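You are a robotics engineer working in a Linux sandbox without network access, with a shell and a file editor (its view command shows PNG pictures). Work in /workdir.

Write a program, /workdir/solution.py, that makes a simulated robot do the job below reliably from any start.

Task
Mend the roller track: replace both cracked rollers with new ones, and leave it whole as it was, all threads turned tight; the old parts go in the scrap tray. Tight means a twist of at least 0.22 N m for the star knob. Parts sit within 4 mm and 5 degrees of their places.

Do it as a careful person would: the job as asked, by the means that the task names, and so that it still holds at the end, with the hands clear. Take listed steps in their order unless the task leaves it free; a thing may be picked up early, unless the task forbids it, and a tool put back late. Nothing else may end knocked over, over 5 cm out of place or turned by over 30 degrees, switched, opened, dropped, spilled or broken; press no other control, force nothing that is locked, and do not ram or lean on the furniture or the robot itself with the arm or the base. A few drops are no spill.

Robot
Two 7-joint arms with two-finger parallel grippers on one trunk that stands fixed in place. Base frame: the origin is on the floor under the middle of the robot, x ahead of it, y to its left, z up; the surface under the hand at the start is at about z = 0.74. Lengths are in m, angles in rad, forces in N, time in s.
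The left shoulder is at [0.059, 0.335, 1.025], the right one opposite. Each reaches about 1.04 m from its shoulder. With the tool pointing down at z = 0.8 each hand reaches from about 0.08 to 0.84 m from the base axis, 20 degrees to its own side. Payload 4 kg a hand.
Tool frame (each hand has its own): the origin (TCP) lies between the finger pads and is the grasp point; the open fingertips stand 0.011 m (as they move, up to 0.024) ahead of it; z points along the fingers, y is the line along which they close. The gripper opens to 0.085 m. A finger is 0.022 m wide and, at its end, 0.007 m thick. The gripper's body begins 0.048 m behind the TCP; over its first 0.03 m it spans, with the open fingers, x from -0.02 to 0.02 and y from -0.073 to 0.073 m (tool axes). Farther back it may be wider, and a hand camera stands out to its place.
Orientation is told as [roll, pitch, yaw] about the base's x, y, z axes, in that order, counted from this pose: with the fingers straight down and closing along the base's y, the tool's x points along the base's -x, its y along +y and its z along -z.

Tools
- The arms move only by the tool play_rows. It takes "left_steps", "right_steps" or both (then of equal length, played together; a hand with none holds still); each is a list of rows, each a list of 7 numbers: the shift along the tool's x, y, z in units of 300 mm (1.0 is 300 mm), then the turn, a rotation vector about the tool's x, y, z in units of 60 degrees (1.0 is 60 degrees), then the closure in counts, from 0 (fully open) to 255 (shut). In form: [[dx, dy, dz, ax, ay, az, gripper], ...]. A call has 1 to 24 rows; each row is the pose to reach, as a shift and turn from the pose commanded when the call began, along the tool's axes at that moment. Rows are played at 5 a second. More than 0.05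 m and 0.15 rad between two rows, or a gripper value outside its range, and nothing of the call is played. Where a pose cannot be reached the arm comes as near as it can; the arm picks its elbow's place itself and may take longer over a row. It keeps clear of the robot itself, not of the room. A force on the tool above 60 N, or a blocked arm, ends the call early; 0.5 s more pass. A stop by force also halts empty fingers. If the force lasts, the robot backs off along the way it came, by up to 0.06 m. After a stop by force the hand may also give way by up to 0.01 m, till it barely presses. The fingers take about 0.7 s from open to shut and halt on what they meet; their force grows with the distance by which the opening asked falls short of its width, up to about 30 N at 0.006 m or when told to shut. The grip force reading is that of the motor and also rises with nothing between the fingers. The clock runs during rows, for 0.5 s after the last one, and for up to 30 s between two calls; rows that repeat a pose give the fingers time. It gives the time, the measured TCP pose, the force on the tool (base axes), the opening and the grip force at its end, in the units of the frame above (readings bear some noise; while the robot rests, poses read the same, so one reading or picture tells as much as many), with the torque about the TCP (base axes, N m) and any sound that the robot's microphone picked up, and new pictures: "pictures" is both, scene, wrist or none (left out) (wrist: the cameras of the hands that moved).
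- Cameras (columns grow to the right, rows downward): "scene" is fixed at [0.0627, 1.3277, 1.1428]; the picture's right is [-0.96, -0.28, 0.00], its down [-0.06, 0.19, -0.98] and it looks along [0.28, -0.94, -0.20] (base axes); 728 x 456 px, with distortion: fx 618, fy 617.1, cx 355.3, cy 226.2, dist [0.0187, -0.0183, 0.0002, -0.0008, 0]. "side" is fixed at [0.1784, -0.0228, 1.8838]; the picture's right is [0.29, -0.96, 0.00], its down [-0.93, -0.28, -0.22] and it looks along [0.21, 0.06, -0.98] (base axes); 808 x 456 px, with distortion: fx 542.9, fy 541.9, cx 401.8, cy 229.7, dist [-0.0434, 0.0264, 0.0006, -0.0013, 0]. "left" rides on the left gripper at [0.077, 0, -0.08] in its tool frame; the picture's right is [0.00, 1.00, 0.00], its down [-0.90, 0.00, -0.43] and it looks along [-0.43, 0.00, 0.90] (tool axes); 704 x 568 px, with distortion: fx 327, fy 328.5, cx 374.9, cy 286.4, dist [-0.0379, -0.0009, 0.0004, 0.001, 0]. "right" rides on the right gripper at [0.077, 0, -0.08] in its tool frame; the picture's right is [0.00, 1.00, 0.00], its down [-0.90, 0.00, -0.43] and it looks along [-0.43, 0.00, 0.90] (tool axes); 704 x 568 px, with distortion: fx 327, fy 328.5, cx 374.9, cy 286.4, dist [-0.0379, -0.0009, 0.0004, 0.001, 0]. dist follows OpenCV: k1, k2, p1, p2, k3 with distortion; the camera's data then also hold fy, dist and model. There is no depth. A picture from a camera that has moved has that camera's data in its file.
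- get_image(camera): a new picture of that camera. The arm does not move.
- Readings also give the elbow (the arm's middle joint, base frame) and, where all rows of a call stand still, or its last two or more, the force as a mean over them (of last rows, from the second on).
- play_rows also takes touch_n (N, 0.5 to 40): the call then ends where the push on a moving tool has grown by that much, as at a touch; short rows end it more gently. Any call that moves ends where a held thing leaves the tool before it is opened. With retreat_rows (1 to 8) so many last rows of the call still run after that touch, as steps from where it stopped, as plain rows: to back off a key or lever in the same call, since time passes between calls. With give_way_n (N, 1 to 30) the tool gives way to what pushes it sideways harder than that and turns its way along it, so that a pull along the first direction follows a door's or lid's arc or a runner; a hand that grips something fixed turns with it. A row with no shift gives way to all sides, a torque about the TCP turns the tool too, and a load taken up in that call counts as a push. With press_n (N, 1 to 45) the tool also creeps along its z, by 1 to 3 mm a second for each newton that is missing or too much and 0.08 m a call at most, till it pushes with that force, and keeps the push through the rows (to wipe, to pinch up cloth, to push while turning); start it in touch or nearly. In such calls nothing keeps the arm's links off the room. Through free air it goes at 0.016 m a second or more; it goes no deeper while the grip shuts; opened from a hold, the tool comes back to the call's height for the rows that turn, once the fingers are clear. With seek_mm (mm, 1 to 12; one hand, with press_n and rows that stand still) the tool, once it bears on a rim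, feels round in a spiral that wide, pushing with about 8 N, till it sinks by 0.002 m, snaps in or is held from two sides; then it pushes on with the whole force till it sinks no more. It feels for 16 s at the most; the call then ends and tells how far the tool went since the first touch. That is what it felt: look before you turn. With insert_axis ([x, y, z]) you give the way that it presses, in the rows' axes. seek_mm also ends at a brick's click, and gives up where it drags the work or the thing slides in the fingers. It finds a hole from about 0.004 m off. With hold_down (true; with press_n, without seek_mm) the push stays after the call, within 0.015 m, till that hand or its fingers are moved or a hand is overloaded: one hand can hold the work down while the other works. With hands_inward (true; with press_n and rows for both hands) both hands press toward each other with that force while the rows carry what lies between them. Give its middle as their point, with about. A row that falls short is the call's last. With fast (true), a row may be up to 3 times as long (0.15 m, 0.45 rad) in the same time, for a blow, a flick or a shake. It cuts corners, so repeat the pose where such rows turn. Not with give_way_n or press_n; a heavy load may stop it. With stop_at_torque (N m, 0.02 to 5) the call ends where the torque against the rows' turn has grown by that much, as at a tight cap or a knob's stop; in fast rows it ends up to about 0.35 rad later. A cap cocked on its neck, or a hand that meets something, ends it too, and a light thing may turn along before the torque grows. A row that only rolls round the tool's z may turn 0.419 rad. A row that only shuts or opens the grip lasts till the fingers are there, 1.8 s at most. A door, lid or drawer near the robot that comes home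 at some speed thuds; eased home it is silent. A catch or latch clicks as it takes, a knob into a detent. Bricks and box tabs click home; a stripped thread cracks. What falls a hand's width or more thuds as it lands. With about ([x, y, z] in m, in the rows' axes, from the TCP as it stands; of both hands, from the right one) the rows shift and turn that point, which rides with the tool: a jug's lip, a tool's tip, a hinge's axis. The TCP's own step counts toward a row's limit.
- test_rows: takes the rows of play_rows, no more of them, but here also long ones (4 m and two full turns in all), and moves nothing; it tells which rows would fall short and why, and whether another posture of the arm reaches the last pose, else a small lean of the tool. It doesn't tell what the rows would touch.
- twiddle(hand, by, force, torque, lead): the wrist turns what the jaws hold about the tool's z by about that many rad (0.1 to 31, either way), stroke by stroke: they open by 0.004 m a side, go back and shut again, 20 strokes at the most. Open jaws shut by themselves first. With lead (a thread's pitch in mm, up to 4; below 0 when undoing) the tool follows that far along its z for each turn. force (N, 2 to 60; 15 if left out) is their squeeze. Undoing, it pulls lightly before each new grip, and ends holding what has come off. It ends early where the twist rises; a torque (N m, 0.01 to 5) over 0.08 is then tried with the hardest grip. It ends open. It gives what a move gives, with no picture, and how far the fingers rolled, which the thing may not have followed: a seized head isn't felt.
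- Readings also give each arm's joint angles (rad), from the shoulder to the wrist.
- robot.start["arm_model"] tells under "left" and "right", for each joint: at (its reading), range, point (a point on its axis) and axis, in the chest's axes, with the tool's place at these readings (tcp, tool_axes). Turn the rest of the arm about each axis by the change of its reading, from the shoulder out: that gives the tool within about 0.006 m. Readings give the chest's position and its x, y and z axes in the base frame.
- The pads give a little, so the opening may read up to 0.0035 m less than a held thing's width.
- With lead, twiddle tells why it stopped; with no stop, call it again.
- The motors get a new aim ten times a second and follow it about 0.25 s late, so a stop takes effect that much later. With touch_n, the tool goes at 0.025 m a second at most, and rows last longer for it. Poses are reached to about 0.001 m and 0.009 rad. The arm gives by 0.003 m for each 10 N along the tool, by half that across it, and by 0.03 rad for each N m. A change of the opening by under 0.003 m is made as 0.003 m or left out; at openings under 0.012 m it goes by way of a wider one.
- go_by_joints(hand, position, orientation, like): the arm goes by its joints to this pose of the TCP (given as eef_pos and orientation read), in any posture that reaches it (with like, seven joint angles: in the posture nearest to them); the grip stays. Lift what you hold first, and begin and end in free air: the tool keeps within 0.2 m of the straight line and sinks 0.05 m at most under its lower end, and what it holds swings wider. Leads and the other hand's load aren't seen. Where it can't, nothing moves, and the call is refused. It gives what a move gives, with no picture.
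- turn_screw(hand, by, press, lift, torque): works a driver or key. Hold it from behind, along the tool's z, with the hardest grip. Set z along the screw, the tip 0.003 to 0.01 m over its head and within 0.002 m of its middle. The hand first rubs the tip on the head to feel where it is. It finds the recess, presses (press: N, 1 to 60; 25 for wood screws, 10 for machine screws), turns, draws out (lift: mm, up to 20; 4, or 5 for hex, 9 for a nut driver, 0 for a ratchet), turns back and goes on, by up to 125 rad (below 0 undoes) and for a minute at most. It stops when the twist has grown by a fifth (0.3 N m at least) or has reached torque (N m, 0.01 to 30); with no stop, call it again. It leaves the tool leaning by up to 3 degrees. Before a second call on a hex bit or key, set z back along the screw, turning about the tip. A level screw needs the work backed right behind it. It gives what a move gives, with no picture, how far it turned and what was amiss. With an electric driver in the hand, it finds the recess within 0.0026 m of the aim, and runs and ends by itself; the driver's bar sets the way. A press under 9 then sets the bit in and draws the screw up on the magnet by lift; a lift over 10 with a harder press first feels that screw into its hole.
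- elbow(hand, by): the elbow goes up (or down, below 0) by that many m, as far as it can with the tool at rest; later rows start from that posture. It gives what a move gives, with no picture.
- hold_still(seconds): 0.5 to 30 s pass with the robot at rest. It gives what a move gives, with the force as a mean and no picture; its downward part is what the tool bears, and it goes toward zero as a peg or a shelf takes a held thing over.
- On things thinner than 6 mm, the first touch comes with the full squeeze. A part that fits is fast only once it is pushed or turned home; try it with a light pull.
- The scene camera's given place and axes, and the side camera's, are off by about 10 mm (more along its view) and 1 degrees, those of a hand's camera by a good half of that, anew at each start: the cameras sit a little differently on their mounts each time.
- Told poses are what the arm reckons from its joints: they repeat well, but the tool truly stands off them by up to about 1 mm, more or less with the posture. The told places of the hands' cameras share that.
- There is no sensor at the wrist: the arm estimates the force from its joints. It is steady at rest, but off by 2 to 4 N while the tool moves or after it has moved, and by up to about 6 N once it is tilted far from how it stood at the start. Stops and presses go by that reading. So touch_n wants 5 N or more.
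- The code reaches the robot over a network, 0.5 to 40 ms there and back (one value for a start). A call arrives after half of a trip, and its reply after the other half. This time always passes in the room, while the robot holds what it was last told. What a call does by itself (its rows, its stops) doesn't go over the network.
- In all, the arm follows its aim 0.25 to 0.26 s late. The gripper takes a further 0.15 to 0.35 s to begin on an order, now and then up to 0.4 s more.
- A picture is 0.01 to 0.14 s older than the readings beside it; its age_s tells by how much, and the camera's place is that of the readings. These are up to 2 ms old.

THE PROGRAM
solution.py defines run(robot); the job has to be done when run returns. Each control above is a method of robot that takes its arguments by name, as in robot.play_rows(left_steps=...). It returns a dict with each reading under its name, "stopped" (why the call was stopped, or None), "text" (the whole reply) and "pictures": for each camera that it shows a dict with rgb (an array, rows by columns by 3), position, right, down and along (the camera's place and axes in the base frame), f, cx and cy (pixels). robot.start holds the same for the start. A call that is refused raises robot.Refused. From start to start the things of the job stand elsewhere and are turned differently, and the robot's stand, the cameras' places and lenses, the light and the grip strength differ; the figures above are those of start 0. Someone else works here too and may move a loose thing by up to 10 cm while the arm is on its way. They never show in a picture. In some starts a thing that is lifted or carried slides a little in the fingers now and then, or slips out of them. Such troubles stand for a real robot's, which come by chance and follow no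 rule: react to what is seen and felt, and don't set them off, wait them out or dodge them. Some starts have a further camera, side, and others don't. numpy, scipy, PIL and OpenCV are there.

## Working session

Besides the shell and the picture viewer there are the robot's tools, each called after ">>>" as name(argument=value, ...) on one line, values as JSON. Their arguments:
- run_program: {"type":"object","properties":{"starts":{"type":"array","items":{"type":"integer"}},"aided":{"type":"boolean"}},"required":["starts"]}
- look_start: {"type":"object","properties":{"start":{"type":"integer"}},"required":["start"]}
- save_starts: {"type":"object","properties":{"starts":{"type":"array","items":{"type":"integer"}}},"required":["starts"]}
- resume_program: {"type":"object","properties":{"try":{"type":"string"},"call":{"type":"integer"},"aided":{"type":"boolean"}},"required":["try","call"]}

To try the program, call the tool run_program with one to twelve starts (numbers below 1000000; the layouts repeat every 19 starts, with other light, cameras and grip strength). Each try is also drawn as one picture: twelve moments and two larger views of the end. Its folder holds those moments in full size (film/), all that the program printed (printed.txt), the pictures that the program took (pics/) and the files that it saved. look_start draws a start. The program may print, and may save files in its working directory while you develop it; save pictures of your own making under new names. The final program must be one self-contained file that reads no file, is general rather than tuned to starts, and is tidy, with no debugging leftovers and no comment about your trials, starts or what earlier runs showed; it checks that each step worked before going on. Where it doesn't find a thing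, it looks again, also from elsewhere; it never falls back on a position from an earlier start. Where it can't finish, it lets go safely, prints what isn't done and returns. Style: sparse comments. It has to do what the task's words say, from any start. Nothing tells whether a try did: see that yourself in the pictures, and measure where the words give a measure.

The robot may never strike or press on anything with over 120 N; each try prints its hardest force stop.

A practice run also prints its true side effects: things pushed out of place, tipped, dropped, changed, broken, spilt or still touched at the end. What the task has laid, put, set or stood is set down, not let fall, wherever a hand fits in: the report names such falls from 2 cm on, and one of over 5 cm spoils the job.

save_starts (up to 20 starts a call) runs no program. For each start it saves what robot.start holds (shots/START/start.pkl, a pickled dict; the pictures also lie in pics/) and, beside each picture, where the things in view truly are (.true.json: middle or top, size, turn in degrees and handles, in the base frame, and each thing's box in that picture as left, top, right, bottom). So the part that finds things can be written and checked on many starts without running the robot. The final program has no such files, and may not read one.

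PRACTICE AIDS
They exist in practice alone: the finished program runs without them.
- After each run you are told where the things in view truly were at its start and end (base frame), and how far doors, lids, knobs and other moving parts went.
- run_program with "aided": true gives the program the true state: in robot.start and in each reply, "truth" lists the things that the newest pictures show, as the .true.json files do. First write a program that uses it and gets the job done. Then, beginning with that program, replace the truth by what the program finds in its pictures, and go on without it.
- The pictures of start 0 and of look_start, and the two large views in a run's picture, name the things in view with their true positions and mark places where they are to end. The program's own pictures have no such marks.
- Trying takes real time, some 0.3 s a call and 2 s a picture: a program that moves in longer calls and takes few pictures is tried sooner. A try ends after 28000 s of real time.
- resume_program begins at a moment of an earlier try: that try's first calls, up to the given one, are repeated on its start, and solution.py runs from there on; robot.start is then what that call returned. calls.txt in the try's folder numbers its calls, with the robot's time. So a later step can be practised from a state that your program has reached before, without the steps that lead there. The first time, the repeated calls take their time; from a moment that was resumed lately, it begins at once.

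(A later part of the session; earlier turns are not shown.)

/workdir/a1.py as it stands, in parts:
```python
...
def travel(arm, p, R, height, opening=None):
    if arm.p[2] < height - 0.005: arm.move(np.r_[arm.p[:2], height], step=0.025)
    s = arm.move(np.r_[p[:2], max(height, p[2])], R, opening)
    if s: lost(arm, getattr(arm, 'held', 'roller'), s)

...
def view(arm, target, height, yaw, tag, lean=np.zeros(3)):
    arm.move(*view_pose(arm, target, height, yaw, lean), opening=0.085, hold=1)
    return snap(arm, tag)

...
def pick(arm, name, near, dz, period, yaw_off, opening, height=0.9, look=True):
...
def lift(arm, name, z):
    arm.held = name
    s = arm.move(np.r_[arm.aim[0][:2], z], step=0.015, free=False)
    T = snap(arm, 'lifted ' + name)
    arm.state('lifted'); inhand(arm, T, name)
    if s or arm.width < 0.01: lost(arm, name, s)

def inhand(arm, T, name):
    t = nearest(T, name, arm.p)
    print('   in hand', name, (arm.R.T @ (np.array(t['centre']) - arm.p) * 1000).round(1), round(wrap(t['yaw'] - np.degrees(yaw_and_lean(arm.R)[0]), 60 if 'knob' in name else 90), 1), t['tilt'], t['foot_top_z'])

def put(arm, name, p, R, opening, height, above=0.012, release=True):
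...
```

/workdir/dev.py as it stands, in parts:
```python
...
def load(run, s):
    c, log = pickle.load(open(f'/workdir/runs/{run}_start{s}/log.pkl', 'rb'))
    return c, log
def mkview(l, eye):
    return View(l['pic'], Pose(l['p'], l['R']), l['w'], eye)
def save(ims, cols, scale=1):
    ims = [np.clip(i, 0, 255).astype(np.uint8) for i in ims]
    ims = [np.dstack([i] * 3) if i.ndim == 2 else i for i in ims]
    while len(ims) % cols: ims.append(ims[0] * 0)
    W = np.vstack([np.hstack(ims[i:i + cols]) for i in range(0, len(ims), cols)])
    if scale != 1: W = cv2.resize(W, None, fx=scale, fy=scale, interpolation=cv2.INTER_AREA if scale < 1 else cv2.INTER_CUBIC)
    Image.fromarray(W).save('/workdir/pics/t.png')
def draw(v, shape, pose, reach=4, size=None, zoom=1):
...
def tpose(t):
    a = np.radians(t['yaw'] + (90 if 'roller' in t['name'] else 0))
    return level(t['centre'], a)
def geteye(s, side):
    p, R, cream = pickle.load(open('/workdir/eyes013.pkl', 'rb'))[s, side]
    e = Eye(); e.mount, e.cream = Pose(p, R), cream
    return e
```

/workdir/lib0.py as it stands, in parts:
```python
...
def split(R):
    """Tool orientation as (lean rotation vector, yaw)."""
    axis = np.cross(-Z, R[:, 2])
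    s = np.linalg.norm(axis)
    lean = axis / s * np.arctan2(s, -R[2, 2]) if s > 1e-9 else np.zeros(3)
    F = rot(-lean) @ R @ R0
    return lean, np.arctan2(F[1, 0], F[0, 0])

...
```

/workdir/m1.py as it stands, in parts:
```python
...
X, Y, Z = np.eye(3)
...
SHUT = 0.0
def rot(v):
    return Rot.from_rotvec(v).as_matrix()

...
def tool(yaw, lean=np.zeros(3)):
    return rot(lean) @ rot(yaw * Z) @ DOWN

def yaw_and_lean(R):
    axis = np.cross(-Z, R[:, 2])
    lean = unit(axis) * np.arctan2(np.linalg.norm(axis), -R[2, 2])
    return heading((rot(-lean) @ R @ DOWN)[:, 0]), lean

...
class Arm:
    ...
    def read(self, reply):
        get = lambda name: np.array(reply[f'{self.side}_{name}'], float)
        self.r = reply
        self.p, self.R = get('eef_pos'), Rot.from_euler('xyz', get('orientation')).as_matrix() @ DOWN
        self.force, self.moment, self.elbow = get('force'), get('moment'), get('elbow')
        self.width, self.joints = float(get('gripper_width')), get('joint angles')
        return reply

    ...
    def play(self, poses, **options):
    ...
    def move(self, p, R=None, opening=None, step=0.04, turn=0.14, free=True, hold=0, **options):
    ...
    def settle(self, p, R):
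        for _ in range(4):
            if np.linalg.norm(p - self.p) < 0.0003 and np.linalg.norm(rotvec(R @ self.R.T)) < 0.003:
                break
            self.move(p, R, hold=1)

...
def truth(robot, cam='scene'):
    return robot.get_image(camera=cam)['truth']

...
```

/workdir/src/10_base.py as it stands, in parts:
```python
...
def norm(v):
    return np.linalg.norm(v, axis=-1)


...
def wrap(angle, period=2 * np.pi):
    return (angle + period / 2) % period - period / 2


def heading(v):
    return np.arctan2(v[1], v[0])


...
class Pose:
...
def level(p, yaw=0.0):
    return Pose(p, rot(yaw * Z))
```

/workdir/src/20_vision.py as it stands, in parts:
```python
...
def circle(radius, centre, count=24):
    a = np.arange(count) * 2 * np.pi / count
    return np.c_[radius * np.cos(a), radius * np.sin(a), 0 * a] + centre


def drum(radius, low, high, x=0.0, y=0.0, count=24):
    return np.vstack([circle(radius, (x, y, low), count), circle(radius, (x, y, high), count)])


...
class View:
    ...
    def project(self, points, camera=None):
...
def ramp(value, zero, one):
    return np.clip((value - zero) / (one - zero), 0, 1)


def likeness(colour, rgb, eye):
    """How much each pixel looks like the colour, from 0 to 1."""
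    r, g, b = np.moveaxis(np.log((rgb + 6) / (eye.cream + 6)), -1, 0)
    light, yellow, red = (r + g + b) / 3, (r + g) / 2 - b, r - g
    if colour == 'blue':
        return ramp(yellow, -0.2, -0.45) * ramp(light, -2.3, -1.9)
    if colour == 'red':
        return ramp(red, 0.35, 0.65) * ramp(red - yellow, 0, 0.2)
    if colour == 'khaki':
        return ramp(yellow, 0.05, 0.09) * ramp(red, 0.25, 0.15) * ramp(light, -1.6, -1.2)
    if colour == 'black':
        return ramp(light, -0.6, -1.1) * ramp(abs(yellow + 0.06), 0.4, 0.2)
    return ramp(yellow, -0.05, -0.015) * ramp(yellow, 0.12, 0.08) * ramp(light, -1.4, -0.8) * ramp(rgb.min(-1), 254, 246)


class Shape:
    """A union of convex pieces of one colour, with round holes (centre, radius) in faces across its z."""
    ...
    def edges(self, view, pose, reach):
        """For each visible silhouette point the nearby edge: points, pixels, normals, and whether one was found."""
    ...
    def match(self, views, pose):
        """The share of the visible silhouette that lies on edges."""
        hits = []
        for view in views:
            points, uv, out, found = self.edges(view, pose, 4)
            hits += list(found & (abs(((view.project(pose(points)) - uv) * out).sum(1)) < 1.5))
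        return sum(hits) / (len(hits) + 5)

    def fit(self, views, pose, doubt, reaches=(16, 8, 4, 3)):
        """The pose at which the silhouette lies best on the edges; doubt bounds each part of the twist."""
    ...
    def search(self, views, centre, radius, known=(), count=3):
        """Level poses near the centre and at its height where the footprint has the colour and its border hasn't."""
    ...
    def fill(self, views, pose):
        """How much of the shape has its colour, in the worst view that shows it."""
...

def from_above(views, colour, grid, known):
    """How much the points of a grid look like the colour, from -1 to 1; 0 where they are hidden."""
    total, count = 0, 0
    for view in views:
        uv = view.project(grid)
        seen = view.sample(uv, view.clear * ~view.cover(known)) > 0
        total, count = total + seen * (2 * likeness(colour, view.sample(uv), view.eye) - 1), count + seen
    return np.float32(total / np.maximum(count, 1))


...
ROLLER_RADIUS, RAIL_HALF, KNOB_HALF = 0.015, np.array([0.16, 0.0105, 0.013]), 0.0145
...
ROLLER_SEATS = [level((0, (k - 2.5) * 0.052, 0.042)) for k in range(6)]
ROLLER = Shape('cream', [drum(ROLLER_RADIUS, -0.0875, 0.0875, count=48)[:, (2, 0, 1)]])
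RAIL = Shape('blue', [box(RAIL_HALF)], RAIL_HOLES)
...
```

```bash
cd /workdir; cat > t9.py <<'E'
exec(open('/workdir/dev.py').read())
def rate(shape,V,f): return shape.match(V,f)*min(1,shape.fill(V,f)/0.6)
ims=[]
for s in (20,21,22,23,24,25,26,29,31,32):
    c, log = load('013', s); eye=geteye(s,'left'); tr=level(c+TABLE*Z)
    L=[l for l in log if l['tag']=='spares'][:2]; V=[mkview(l,eye) for l in L]
    T=[t for t in L[0]['truth']+L[1]['truth']]
    known=[(ROLLER,tr@k) for k in ROLLER_SEATS]+[(RAIL,tr@k) for k in RAIL_SEATS]
    t0=time.time()
    G=ROLLER.search(V,c+[0.03,.33,.757],.3,known,count=5)
    print(s,'search',round(time.time()-t0,1))
    for g in G:
        f=ROLLER.fit(V,g,np.array([.01,.01,.015,0,.1,.08]))
        t=min([t for t in T if t['name']=='roller'],key=lambda t:norm(np.array(t['centre'])-f.p))
        print('   ',(f.p-t['centre'])*1000,round(wrap(heading(f.R[:,0])/DEG-t['yaw']-90,180),1),round(abs(f.R[2,0])/DEG,1),t['tilt'],'match %.2f fill %.2f'%(ROLLER.match(V,f),ROLLER.fill(V,f)))
        if rate(ROLLER,V,f)>.5: known.append((ROLLER,f))
    t=[t for t in T if t['name']=='roller cradle'][0]
    for g in CRADLE.search(V,c+[0.03,.33,TABLE],.3,known,count=1):
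        f=CRADLE.fit(V,g,np.array([.01,.01,0,0,0,.08]))
        print('   cradle',(g.p-t['centre'])*1000,(f.p-t['centre'])*1000,round(wrap(heading(f.R[:,0])/DEG-t['yaw']-90,180),1),'match %.2f fill %.2f'%(CRADLE.match(V,f),CRADLE.fill(V,f)))
    l=[l for l in log if l['tag']=='tray'][0]; V=[mkview(l,geteye(s,'right'))]
    for g in TRAY.search(V,c+[0.0,-.33,TABLE],.3,count=1):
        f=TRAY.fit(V,g,np.array([.01,.01,0,0,0,.08]))
        print('   tray',(f.p-c-[0,-.31,TABLE])*1000,round(heading(f.R[:,0])/DEG,1),'match %.2f fill %.2f'%(TRAY.match(V,f),TRAY.fill(V,f)))
E
python3 t9.py
```

```text
20 search 0.2
    [-0.34 -0.6   0.71] -0.2 0.4 0 match 0.97 fill 0.79
    [  6.39  75.07 -18.45] 1.2 6.7 0 match 0.46 fill 0.83
    [-0.38  0.05 -2.45] -0.1 0.9 0 match 0.58 fill 0.71
    [ 24.66  76.92 -31.18] 0.1 0.2 0 match 0.45 fill 0.82
    [-190.94   90.23  -15.67] -58.5 3.7 0 match 0.36 fill 0.51
   cradle [ -4.   0. -16.] [ -0.45  -0.61 -16.  ] -0.2 match 0.54 fill 0.60
   tray [-0.53 -0.22  0.  ] 0.2 match 0.79 fill 0.95
21 search 0.1
    [ 1.6  -0.34 -0.42] 1.1 4.2 2 match 0.87 fill 0.96
    [ 0.6  -1.02 -2.38] 0.1 0.6 0 match 0.95 fill 0.98
    [ 25.37  31.72 -10.9 ] 0.8 2.4 2 match 0.58 fill 0.77
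    [-22.17 -34.86  15.63] -3.7 13.5 2 match 0.63 fill 0.77
    [38.62 -5.78 -2.72] 0.4 1.7 0 match 0.65 fill 0.78
   cradle [  1.  -2. -16.] [  0.78  -2.08 -16.  ] 1.2 match 0.52 fill 0.93
   tray [-0.07 -0.49  0.  ] 0.1 match 0.97 fill 0.98
22 search 0.1
    [-0.38 -0.19 -0.7 ] 0.6 1.1 0 match 0.69 fill 0.95
    [ 0.07 -2.68 -2.27] 0.1 1.6 0 match 0.80 fill 0.95
    [136.2   14.75  -2.88] -87.6 3.3 0 match 0.78 fill 0.96
    [-54.4   -2.72   6.51] -0.6 1.6 0 match 0.41 fill 0.66
    [35.78 -0.79  1.52] 1.9 4.4 0 match 0.49 fill 0.74
   cradle [ -2.  -2. -16.] [ -0.49   0.   -16.  ] 0.0 match 0.57 fill 0.97
   tray [-0.74 -0.59  0.  ] 0.2 match 0.94 fill 0.98
23 search 0.1
    [-0.5  -1.55  3.97] -0.7 3.2 149 match 0.84 fill 0.93
    [-0.67  0.52  1.7 ] 0.3 1.3 174 match 0.96 fill 0.97
    [36.85  3.54  3.8 ] 0.3 1.2 174 match 0.66 fill 0.79
    [38.26 13.67  3.36] -1.3 1.7 149 match 0.73 fill 0.85
    [-39.36  -2.92  -1.22] 1.1 5.2 174 match 0.62 fill 0.80
   cradle [  0.  -3. -16.] [  0.06  -0.14 -16.  ] -0.3 match 0.55 fill 0.94
   tray [ 0.23 -0.63  0.  ] 0.2 match 0.86 fill 0.97
24 search 0.1
    [-0.47  0.12 -0.86] 0.4 0.3 0 match 0.98 fill 0.95
    [-2.84  1.72 -4.07] -0.6 3.0 2 match 0.80 fill 0.87
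    [280.16 -65.93 -17.09] -24.8 2.6 0 match 0.38 fill 0.80
    [-32.71 -14.55  -0.49] 0.4 0.5 0 match 0.66 fill 0.79
    [30.87 14.35  0.15] 0.4 0.1 0 match 0.67 fill 0.80
   cradle [ -3.  -3. -16.] [ -0.68   0.31 -16.  ] 0.5 match 0.56 fill 0.63
   tray [1.45 0.66 0.  ] 0.4 match 0.97 fill 0.97
25 search 0.1
    [-1.57  0.75  0.39] 0.5 1.2 170 match 0.96 fill 0.98
    [-1.82 -0.52 -1.91] 0.1 1.7 2 match 0.88 fill 0.95
    [ 202.69 -159.85   -4.12] -46.2 1.2 2 match 0.58 fill 0.97
    [-43.05  -2.31   0.57] 0.3 0.1 170 match 0.62 fill 0.77
    [26.46  2.98  1.06] 0.3 0.3 170 match 0.71 fill 0.84
   cradle [ -1.   0. -16.] [ -1.53   0.4  -16.  ] -0.1 match 0.57 fill 0.91
   tray [-1.3  -1.33  0.  ] 0.1 match 0.73 fill 0.96
26 search 0.1
    [-0.15  0.08 -0.63] -0.2 0.2 0 match 0.96 fill 0.97
    [0.19 1.1  0.56] 0.4 4.5 2 match 0.85 fill 0.92
    [ 40.53 -13.3   -0.79] -0.2 0.1 0 match 0.69 fill 0.84
    [-41.62  13.61  -1.29] -0.1 0.7 0 match 0.60 fill 0.80
    [ 3.98 36.11 -3.74] 0.6 4.0 2 match 0.59 fill 0.79
   cradle [ -1.   1. -16.] [ -0.18   0.54 -16.  ] -0.1 match 0.57 fill 0.67
   tray [-0.04 -0.37  0.  ] 0.2 match 0.87 fill 0.99
29 search 0.1
    [ 0.75 -0.46  0.33] 0.5 0.3 0 match 0.96 fill 0.98
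    [-1.68  0.35  0.23] 1.4 1.1 3 match 0.68 fill 0.95
    [-42.81   0.66  -0.71] 0.5 1.2 0 match 0.63 fill 0.82
    [36.32 -1.43  0.39] 0.4 0.4 0 match 0.67 fill 0.79
    [21.83 37.89 -3.37] 1.1 1.3 3 match 0.38 fill 0.79
   cradle [ 19.  -3. -16.] [  0.52  -3.88 -16.  ] -0.9 match 0.54 fill 0.45
   tray [ 0.38 -0.29  0.  ] 0.1 match 0.96 fill 0.85
31 search 0.1
    [-0.59 -1.24  1.58] -1.5 2.8 0 match 0.66 fill 0.93
    [-1.22 -0.35 -2.67] -0.6 1.1 0 match 0.98 fill 0.95
    [31.58  1.16  7.14] 2.1 4.1 0 match 0.45 fill 0.75
    [-35.87  -5.16  -1.93] -2.9 5.8 0 match 0.43 fill 0.78
    [36.14  6.76 -5.58] -0.4 0.1 0 match 0.65 fill 0.87
   cradle [ -4.  -2. -16.] [ -0.93   0.12 -16.  ] -0.3 match 0.51 fill 0.72
   tray [0.47 0.   0.  ] 0.3 match 0.97 fill 0.98
32 search 0.1
    [-5.12  1.9  -4.01] 0.9 2.8 0 match 0.79 fill 0.97
    [-1.11  0.39  0.12] 0.0 1.1 0 match 0.93 fill 0.95
    [-33.64  19.04  -4.78] 1.1 2.2 0 match 0.56 fill 0.85
    [ 31.26 -19.96  -2.21] 0.6 1.6 0 match 0.56 fill 0.77
    [-34.72   1.74  -2.64] 1.0 5.7 0 match 0.73 fill 0.86
   cradle [ -3.  -1. -16.] [ -0.6    0.34 -16.  ] -0.2 match 0.52 fill 0.71
   tray [-0.51 -0.55  0.  ] 0.3 match 0.84 fill 0.95
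```

```bash
cd /workdir; cat > /tmp/q.py <<'E'
exec(open('/workdir/dev.py').read())
ims=[]
for s in (20,22,25,32):
    c, log = load('013', s); eye=geteye(s,'left'); tr=level(c+TABLE*Z)
    L=[l for l in log if l['tag']=='spares'][:2]; V=[mkview(l,eye) for l in L]
    known=[(ROLLER,tr@k) for k in ROLLER_SEATS]+[(RAIL,tr@k) for k in RAIL_SEATS]
    G=ROLLER.search(V,c+[0.03,.33,.757],.3,known,count=3)
    F=[ROLLER.fit(V,g,np.array([.01,.01,.015,0,.1,.08])) for g in G]
    for v in V:
        im=v.rgb.copy()
        for f in F:
            p,uv,out,ok=ROLLER.edges(v,f,4)
            for a,o in zip(v.project(f(p)),ok): cv2.circle(im,tuple(a.round().astype(int).tolist()),0,(0,255,0) if o else (255,0,255),-1)
        ims+=[im[:460],255*likeness('cream',cv2.blur(v.rgb,(3,3)),eye)[:460]]
save(ims,4,0.6)
E
python3 /tmp/q.py
```

```text
(no output)
```

View /workdir/pics/t.png

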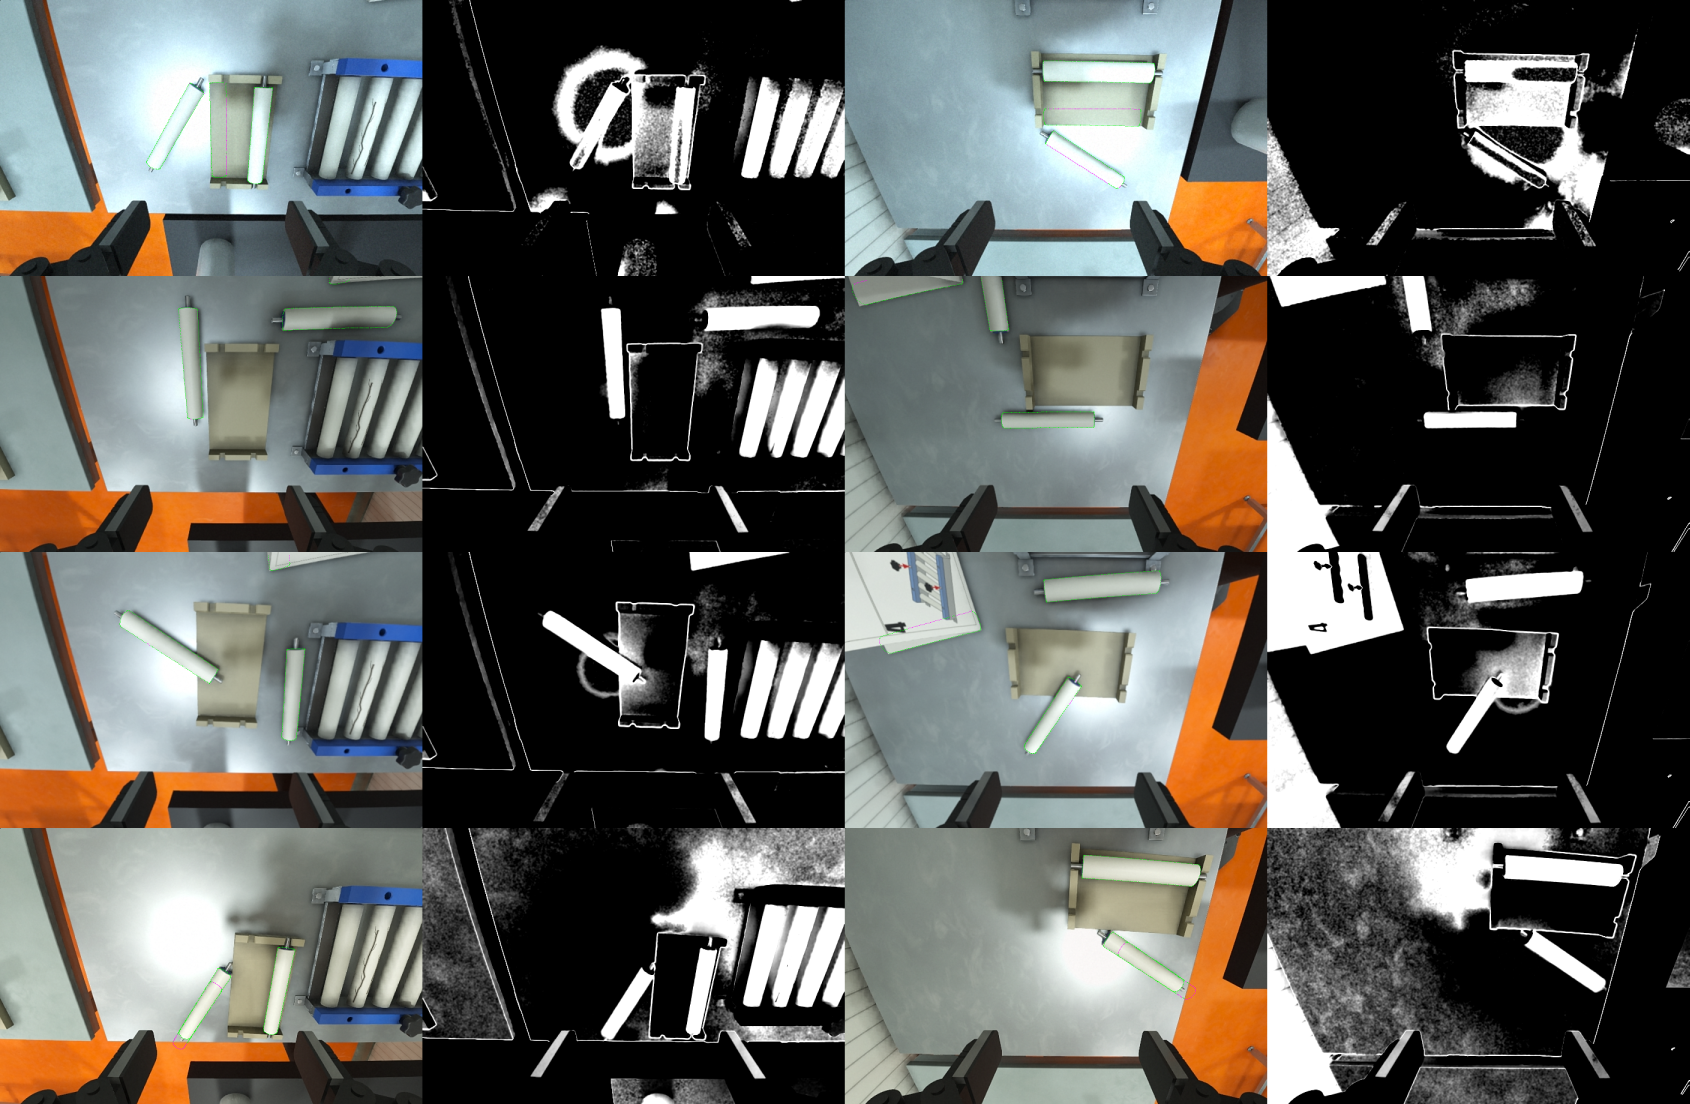

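```bash
cd /workdir; python3 - <<'E'
s=open('src/20_vision.py').read()
s=s.replace('''    return ramp(yellow, -0.05, -0.015) * ramp(yellow, 0.12, 0.08) * ramp(light, -1.4, -0.8) * ramp(rgb.min(-1), 254, 246)
''','''    cream = ramp(yellow, -0.05, -0.015) * ramp(yellow, 0.12, 0.08) * ramp(light, -1.4, -0.8)
    return cream + (0.5 - cream) * ramp(np.median(rgb, -1), 244, 253)
''')
s=s.replace('''def from_above(''','''class Cylinder(Shape):
    """A cylinder along x whose end faces have another colour."""

    def __init__(self, colour, radius, half):
        super().__init__(colour, [drum(radius, -half, half)[:, (2, 0, 1)]])
        self.radius, self.half = radius, half

    def outline(self, view, pose):
        eye = pose.inv(view.camera.p)[1:]
        spread = np.arccos(min(self.radius / norm(eye), 0.9))
        side, end = np.linspace(-0.97, 0.97, 80), np.linspace(-0.9, 0.9, 20)
        x, a = np.r_[side, end * 0 + 1, -side, end * 0 - 1], np.r_[side * 0 - 1, end, side * 0 + 1, -end]
        onward = np.where(abs(x) == 1, x, 0)
        along, a = np.where(abs(a) == 1, -a, 0), heading(eye) + spread * a
        return (np.c_[self.half * x, self.radius * np.cos(a), self.radius * np.sin(a)],
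                np.c_[along, -onward * np.sin(a), onward * np.cos(a)])


def from_above(''')
s=s.replace("ROLLER = Shape('cream', [drum(ROLLER_RADIUS, -0.0875, 0.0875, count=48)[:, (2, 0, 1)]])","ROLLER = Cylinder('cream', ROLLER_RADIUS, 0.0875)")
open('src/20_vision.py','w').write(s)
E
cat > t10.py <<'E'
exec(open('/workdir/dev.py').read())
for half in (0.087,0.088):
    R=Cylinder('cream',0.015,half); e=[];e2=[];e3=[]
    for s in (20,21,22,23,24,25,26,29,31,32):
        c,log=load('013',s)
        for l in log:
            if l['tag'] in('carried roller','lifted roller','lifted cracked roller','carried cracked roller') and l['w']>.02:
                v=mkview(l,geteye(s,l['side'])); t=min([t for t in l['truth'] if 'roller' in t['name']],key=lambda t:norm(np.array(t['centre'])-l['p']))
                f=R.fit([v],v.tcp+0.013*v.tcp.R[:,2],np.array([.005,.0005,.004,0,.05,.003]))
                e.append([*(v.tcp.R.T@(f.p-t['centre'])*1000),R.match([v],f)])
            if l['tag'] in('pre roller','pre cracked roller'):
                v=mkview(l,geteye(s,l['side'])); t=min([t for t in l['truth'] if t['name']==l['tag'][4:]],key=lambda t:norm(np.array(t['centre'])-l['p']))
                f=R.fit([v],tpose(t),np.array([.005,.005,.005,0,.05,.05]))
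                e2.append([*(v.tcp.R.T@(f.p-t['centre'])*1000),R.match([v],f)])
        L=[l for l in log if l['tag']=='spares'][:2]; V=[mkview(l,geteye(s,'left')) for l in L]
        for t in {tuple(t['centre']):t for t in L[0]['truth']+L[1]['truth'] if t['name']=='roller' and t['centre'][2]<.775}.values():
            f=R.fit(V,tpose(t)+[.003,.003,.003],np.array([.01,.01,.015,0,.1,.08])); e3.append([*(tpose(t).R.T@(f.p-t['centre'])*1000),R.match(V,f)])
    for e in (e,e2,e3):
        e=np.array(e); print(half,e.mean(0),e.std(0),e.min(0),e.max(0))
E
python3 t10.py
```

```text
0.087 [ 0.61 -0.05 -0.29  0.91] [0.56 0.55 1.14 0.04] [-0.81 -1.03 -2.69  0.72] [2.11 1.08 2.68 0.95]
0.087 [ 0.49 -0.08  0.03  0.94] [0.56 0.59 1.12 0.04] [-0.93 -1.16 -2.39  0.75] [1.43 1.57 3.7  0.98]
0.087 [-0.27  0.03  0.08  0.88] [0.76 0.77 1.65 0.1 ] [-1.64 -1.48 -2.42  0.63] [1.59 1.33 3.14 0.99]
0.088 [-0.39 -0.05 -0.29  0.91] [0.56 0.55 1.14 0.04] [-1.82 -1.02 -2.6   0.72] [1.13 1.08 2.85 0.95]
0.088 [-0.35 -0.08  0.61  0.93] [0.57 0.58 1.19 0.04] [-1.74 -1.19 -1.72  0.76] [0.69 1.56 4.75 0.98]
0.088 [-0.38 -0.03 -1.38  0.88] [0.65 0.8  1.68 0.11] [-1.51 -2.15 -4.01  0.64] [0.98 1.65 2.61 0.99]
```

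```bash
cd /workdir; cat > t11.py <<'E'
exec(open('/workdir/dev.py').read())
POST=[Pose((0,0,KNOB_HALF),rot(a*DEG*Z)) for a in (0,20,40)]+[Pose((0,0,0.0135),rot(a*DEG*Z)@rot(np.pi*X)) for a in (0,20,40)]
POST+=[Pose((0,0,0.0152),rot(a*DEG*Z)@rot(t*DEG*X)) for a in range(0,360,45) for t in (62,90)]
ims=[]
for s,tags in ((21,('lost',)),(23,('lost',)),(31,('pre star knob',)),(20,('parked',)),(25,('parked',)),(26,('pre star knob',))):
    c,log=load('013',s); eye=geteye(s,'right')
    L=[l for l in log if l['tag'] in tags]
    L=L[1:3] if s in(31,26) else L[-1:]
    V=[mkview(l,eye) for l in L]
    T=[t for t in L[-1]['truth'] if t['name']=='star knob' and t['centre'][2]<.8]
    print(s,[(t['centre'],t['yaw'],t['tilt']) for t in T])
    t0=time.time()
    G=KNOB.search(V,np.r_[V[-1].tcp.p[:2],.755],.25,count=3)
    for g in G:
        F=[KNOB.fit(V,g+-.015*Z@np.eye(3) @ np.eye(3) if 0 else (g+(-.015*Z))@p,np.array([.005,.005,.005,.1,.1,.2]),(8,4,3)) for p in POST]
        M=np.array([KNOB.match(V,f) for f in F]); o=np.argsort(-M)
        f=F[o[0]]
        t=min(T,key=lambda t:norm(np.array(t['centre'])-f.p))
        print('   ',(f.p-t['centre'])*1000,[(round(M[k],2).item(),round(np.arccos(F[k].R[2,2])/DEG)) for k in o[:8]],'fill %.2f'%KNOB.fill(V,f),round(time.time()-t0,1))
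        if M.max()>.5: ims.append(draw(V[-1],KNOB,f,size=130,zoom=2))
save(ims,5)
E
python3 t11.py
```

```text
21 [([0.287, -0.562, 0.754], -168.0, 180)]
    [ 1.34 -0.34  5.98] [(0.86, 179), (0.86, 179), (0.83, 2), (0.83, 1), (0.67, 102), (0.65, 59), (0.64, 58), (0.63, 60)] fill 0.94 0.2
    [-117.03   95.44    2.84] [(0.45, 178), (0.43, 62), (0.43, 58), (0.42, 93), (0.42, 1), (0.42, 95), (0.4, 4), (0.36, 7)] fill 0.81 0.5
    [-110.42  226.76    4.07] [(0.37, 60), (0.33, 58), (0.33, 91), (0.28, 61), (0.28, 3), (0.27, 62), (0.27, 89), (0.27, 63)] fill 0.98 0.7
23 [([0.475, -0.525, 0.754], 96.0, 0), ([0.572, -0.453, 0.756], 134.0, 62)]
    [ 0.29 -0.18 -1.9 ] [(0.71, 63), (0.67, 97), (0.6, 87), (0.58, 0), (0.57, 178), (0.56, 60), (0.56, 94), (0.56, 92)] fill 0.95 0.3
    [-0.78 -0.09 11.43] [(0.88, 175), (0.88, 2), (0.88, 2), (0.81, 60), (0.71, 57), (0.63, 83), (0.6, 56), (0.57, 95)] fill 0.88 0.5
    [-123.19   81.06   -3.08] [(0.48, 79), (0.48, 99), (0.47, 60), (0.45, 3), (0.42, 6), (0.4, 4), (0.4, 90), (0.39, 58)] fill 0.55 0.7
31 [([0.424, -0.474, 0.754], 98.0, 0), ([0.477, -0.432, 0.756], 89.0, 61)]
    [ 6.15 -4.96 -2.21] [(0.6, 8), (0.55, 5), (0.54, 61), (0.5, 1), (0.49, 97), (0.46, 90), (0.43, 89), (0.41, 90)] fill 0.97 0.4
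    [-5.89  2.39 -0.48] [(0.64, 59), (0.55, 58), (0.54, 176), (0.52, 54), (0.51, 85), (0.47, 175), (0.44, 179), (0.42, 86)] fill 0.94 0.9
    [ 9.04 -4.47 -0.86] [(0.59, 91), (0.48, 63), (0.47, 58), (0.46, 105), (0.44, 87), (0.41, 55), (0.4, 82), (0.39, 63)] fill 0.95 1.3
20 [([0.325, -0.576, 0.754], 78.0, 0), ([0.424, -0.576, 0.754], 86.0, 0)]
    [-2.45 -1.51  6.96] [(0.91, 179), (0.9, 1), (0.9, 178), (0.9, 1), (0.9, 177), (0.89, 60), (0.89, 3), (0.82, 58)] fill 0.99 0.3
    [ 44.87 399.08   1.72] [(0.47, 64), (0.4, 65), (0.37, 63), (0.36, 89), (0.35, 179), (0.34, 4), (0.34, 59), (0.34, 5)] fill 0.84 0.5
    [  5.09 401.39   0.85] [(0.4, 64), (0.38, 65), (0.36, 63), (0.35, 92), (0.35, 3), (0.34, 58), (0.34, 89), (0.34, 177)] fill 0.75 0.7
25 [([0.425, -0.575, 0.754], 86.0, 0), ([0.526, -0.576, 0.754], 92.0, 0)]
    [2.53 2.01 1.24] [(0.94, 2), (0.94, 178), (0.94, 2), (0.93, 177), (0.89, 58), (0.82, 62), (0.8, 102), (0.76, 61)] fill 0.97 0.2
    [ 26.97 399.53   0.11] [(0.45, 54), (0.44, 89), (0.41, 59), (0.41, 60), (0.4, 61), (0.39, 176), (0.39, 4), (0.38, 64)] fill 0.87 0.5
    [-35.34 405.27   2.34] [(0.47, 177), (0.44, 59), (0.42, 5), (0.42, 5), (0.4, 63), (0.39, 63), (0.39, 64), (0.38, 88)] fill 0.76 0.7
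26 [([0.325, -0.575, 0.754], 78.0, 0)]
    [ -3.22 -14.73  -1.46] [(0.55, 61), (0.54, 90), (0.48, 57), (0.48, 178), (0.46, 67), (0.45, 180), (0.44, 2), (0.44, 88)] fill 0.81 0.4
    [-150.95  142.56    1.67] [(0.59, 60), (0.54, 94), (0.47, 90), (0.46, 5), (0.46, 6), (0.45, 87), (0.44, 59), (0.44, 64)] fill 0.96 0.7
    [-148.61  175.39    4.41] [(0.47, 59), (0.44, 86), (0.42, 9), (0.39, 66), (0.37, 5), (0.36, 64), (0.35, 60), (0.35, 6)] fill 0.91 1.0
```

View /workdir/pics/t.png

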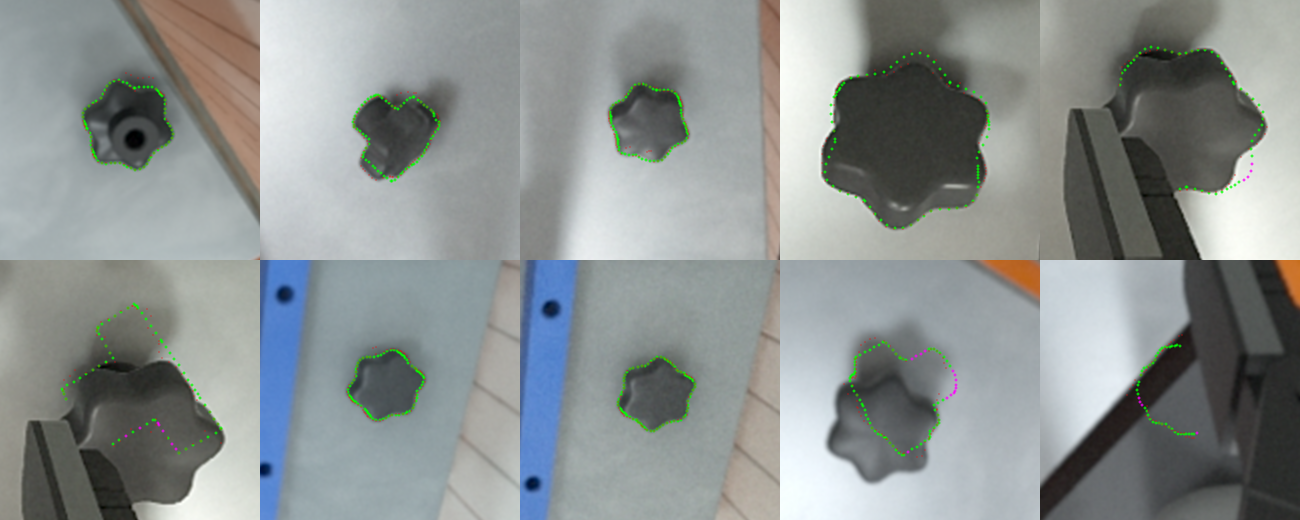

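```bash
cd /workdir; cat ex9.py; sed -n '286,293p;345,351p' runs/011_start0/calls.txt | cut -c1-200; ls runs/011_start0
```

```text
def probe(arm, name, p, R, above, offsets):
    for dx, dy, dyaw in offsets:
        q, Q = p + [dx / 1000, dy / 1000, 0], rot(np.radians(dyaw) * Z) @ R
        arm.move(q + above * Z, Q); arm.settle(q + above * Z, Q)
        arm.move(q - 0.004 * Z, Q, step=0.004, touch_n=6)
        print('probe', name, (dx, dy, dyaw), 'contact', ((arm.p - p) * 1000).round(1), arm.force, arm.moment)
        inhand(arm, truth(arm.robot, arm.side), name)
        arm.move(arm.p + 0.02 * Z, step=0.01)

def run(robot):
    import sys
    sys.stdout = open('log.txt', 'w', buffering=1)
    np.set_printoptions(suppress=True, linewidth=220)
    c = np.array([0.445, -0.02, 0])
    L, A = Arm(robot, 'left'), Arm(robot, 'right')
    A.opening = 0.037
    kp = {-1: c + [-0.07, -0.555, 0.754], 1: c + [0.03, -0.555, 0.754]}
    rp = {-1: c + [-0.02, -0.425, 0.753], 1: c + [-0.02, -0.49, 0.753]}
    p = c + [0, -1.5 * 0.052, 0.795]
    probe(L, 'roller', p, tool(np.pi), 0.025, [(0, 1.5, 0), (0, -3, 0), (0, 0, 1.5), (1, 0, 0), (-1, 0, 0), (2, 0, 0), (-2, 0, 0), (3, 0, 0), (-3, 0, 0), (0, 4.5, 0)])
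    put(L, 'roller', p, tool(np.pi), 0.04, 0.83, above=0.025)
    p, R = pick(L, 'roller', [0.426, 0.294, 0.766], 0.012, np.pi, np.radians(-25), 0.04)
    lift(L, 'roller', 0.87)
    put(L, 'roller', c + [0, 1.5 * 0.052, 0.782 + 0.012], tool(np.pi), 0.04, 0.87, above=0.025)
    travel(L, np.array([0.4, 0.5, 1.05]), tool(np.pi), 1.0)
    for s in (-1,):
        p, R = pick(A, 'guide rail', rp[s], 0.0125, np.pi, 0, 0.04)
        lift(A, 'guide rail', 0.87)
        p = c + [s * 0.1, 0, 0.805 + 0.0125]
        travel(A, p, tool(-np.pi / 2), 0.87)
        probe(A, 'guide rail', p, tool(-np.pi / 2), 0.043, [(1, 0, 0), (0, 1, 0), (0, 0, 0.7), (2, 0, 0), (0, -2, 0), (0, 0, 1.4), (-3, 0, 0), (0, 3, 0), (4, 0, 0), (0, -4, 0)])
        put(A, 'guide rail', p, tool(-np.pi / 2), 0.04, 0.87, above=0.045)
    p, R = pick(A, 'star knob', kp[1], 0.014, np.radians(60), 0, 0.055)
    lift(A, 'star knob', 0.89)
    p = c + [-0.1, 0, 0.853]
    R = tool(heading(p - A.shoulder) + np.pi)
    travel(A, p, R, 0.89)
    probe(A, 'star knob', p, R, 0.012, [(0, 0, 0), (1, 0, 0), (-1, 0, 0), (0, 2, 0), (0, -2, 0), (3, 0, 0), (-3, 0, 0), (0, 4, 0), (0, -4, 0), (5, 0, 0)])
    pickle.dump((c, LOG), open('log.pkl', 'wb'))
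286 447.5 s play_rows
287 448.4 s play_rows
288 449.3 s play_rows
289 450.2 s play_rows
290 450.2 s get_image
291 455.9 s play_rows
292 457.0 s play_rows
293 458.2 s play_rows
345 525.3 s play_rows
346 526.2 s play_rows
347 527.1 s play_rows
348 527.1 s get_image
349 529.6 s play_rows
350 533.8 s play_rows
351 533.8 s get_image
calls.txt
film
film.png
log.pkl
log.txt
pics
printed.txt
solution.py
```

```bash
cd /workdir; cat > ex10.py <<'E'

def seek(arm, name, p, R, above, offsets, mm, press):
    import time
    for dx, dy, dyaw in offsets:
        q, Q = p + [dx / 1000, dy / 1000, 0], rot(np.radians(dyaw) * Z) @ R
        arm.move(q + above * Z, Q); arm.settle(q + above * Z, Q)
        arm.move(q - 0.004 * Z, Q, step=0.004, touch_n=6)
        t0 = arm.r['time_s']
        print('probe', name, (dx, dy, dyaw), 'contact', ((arm.p - p) * 1000).round(1), arm.force, arm.moment)
        arm.play([(arm.p, arm.R, 0.0)] * 2, press_n=press, seek_mm=mm)
        print('   seek', round(arm.r['time_s'] - t0, 1), ((arm.p - p) * 1000).round(1), arm.force, [l for l in arm.r['text'].split('\n') if not l.startswith(('left', 'right', 'chest', 'time'))])
        inhand(arm, truth(arm.robot, arm.side), name)
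        arm.move(arm.p + (p[2] + above - arm.p[2]) * Z, step=0.01)

def run(robot):
    import sys
    sys.stdout = open('log.txt', 'w', buffering=1)
    np.set_printoptions(suppress=True, linewidth=220)
    c = np.array([0.445, -0.02, 0])
    L, A = Arm(robot, 'left'), Arm(robot, 'right')
    kp = {-1: c + [-0.07, -0.555, 0.754], 1: c + [0.03, -0.555, 0.754]}
    p = c + [-0.1, 0, 0.805 + 0.0125]
    print(A.p, p)
    seek(A, 'guide rail', p, tool(-np.pi / 2), 0.043, [(0, 0, 0), (2, 0, 0), (0, -2, 0), (0, 0, 1.4), (-1.5, 1.5, 0), (0, 3.5, 0), (0, 0, -2)], 4, 10)
    put(A, 'guide rail', p, tool(-np.pi / 2), 0.04, 0.87, above=0.045)
    p, R = pick(A, 'star knob', kp[1], 0.014, np.radians(60), 0, 0.055)
    lift(A, 'star knob', 0.89)
    p = c + [-0.1, 0, 0.853]
    R = tool(heading(p - A.shoulder) + np.pi)
    travel(A, p, R, 0.89)
    seek(A, 'star knob', p, R, 0.012, [(0, 0, 0), (1.5, 0, 0), (0, 2.5, 0), (-3, 0, 0), (0, -4, 0)], 4, 8)
    for dx in (0, 3.5):
        q = p + dx / 1000 * X
        R = tool(heading(p - A.shoulder) + np.pi + S / 2)
        A.move(q + 0.012 * Z, R); A.settle(q + 0.012 * Z, R); A.move(q - 0.004 * Z, R, step=0.004, touch_n=6)
        k = A.p - 0.001 * Z; y = yaw_and_lean(R)[0]
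        for i in range(4):
            A.play([(k, tool(y - np.radians(60) * (i + t)), SHUT) for t in (1 / 3, 2 / 3, 1)]); z = A.p[2]; R1 = A.aim[1]
            A.play([(k + 0.004 * Z, R1, SHUT)] * 2)
            print('turn', dx, i, round((z - p[2]) * 1000, 1), 'pull', round((A.p[2] - z) * 1000, 1), A.force)
            A.play([(k, R1, SHUT)] * 2)
        A.play([(k, tool(y - S * (1 - t)), SHUT) for t in np.arange(1, 12) / 11])
        A.play([(k + 0.004 * Z, R, SHUT)] * 2); print('back', round((A.p[2] - p[2]) * 1000, 1))
E
cat m1.py a1.py ex10.py > solution.py
```

```text
(no output)
```

>>> resume_program(try="011_start0", call=290, aided=true)

```text
start 0: the program ran to its end; ended at 749 s after 176 calls; force stops 0; side effects: track knob is still touched; picture: runs/014_start0/film.png
truly, at the start (base frame, m): roller middle [0.445, 0.11, 0.782], turned -90.0 degrees; roller middle [0.462, 0.444, 0.758], turned 135.0 degrees; roller middle [0.445, 0.006, 0.782], turned -90.0 degrees; roller middle [0.445, -0.046, 0.782], turned -90.0 degrees; roller middle [0.426, 0.294, 0.766], turned -115.0 degrees; roller middle [0.445, -0.15, 0.782], turned -90.0 degrees; guide rail middle [0.345, -0.02, 0.805], turned -90.0 degrees; guide rail middle [0.545, -0.02, 0.805], turned -90.0 degrees; star knob middle [0.345, -0.02, 0.832], turned -90.0 degrees; star knob middle [0.545, -0.02, 0.832], turned -90.0 degrees; cracked roller middle [0.445, 0.058, 0.782], turned -90.0 degrees; cracked roller middle [0.445, -0.098, 0.782], turned -90.0 degrees; track scrap top [0.445, -0.33, 0.744], turned -90.0 degrees; scrap tray middle [0.445, -0.33, 0.757], turned -90.0 degrees; roller cradle middle [0.44, 0.323, 0.756], turned -115.0 degrees
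truly, at the end (base frame, m): roller middle [0.445, 0.11, 0.782], turned -90.0 degrees; roller middle [0.446, -0.098, 0.782], turned 90.0 degrees; roller middle [0.445, 0.006, 0.782], turned -90.0 degrees; roller middle [0.445, -0.046, 0.782], turned -90.0 degrees; roller middle [0.444, 0.058, 0.782], turned -90.0 degrees; roller middle [0.445, -0.15, 0.782], turned -90.0 degrees; guide rail middle [0.345, -0.02, 0.805], turned -90.0 degrees; guide rail middle [0.425, -0.51, 0.753], turned 180.0 degrees; star knob middle [0.375, -0.574, 0.754], turned 82.0 degrees; star knob middle [0.345, -0.02, 0.843], turned -73.0 degrees; cracked roller middle [0.445, -0.308, 0.759], turned -90.0 degrees; cracked roller middle [0.445, -0.355, 0.759], turned -90.0 degrees; track scrap top [0.445, -0.33, 0.744], turned -90.0 degrees; scrap tray middle [0.445, -0.33, 0.757], turned -90.0 degrees; roller cradle middle [0.44, 0.323, 0.756], turned -115.0 degrees; leaflet middle [0.782, -0.059, 0.873], turned -96.0 degrees
```

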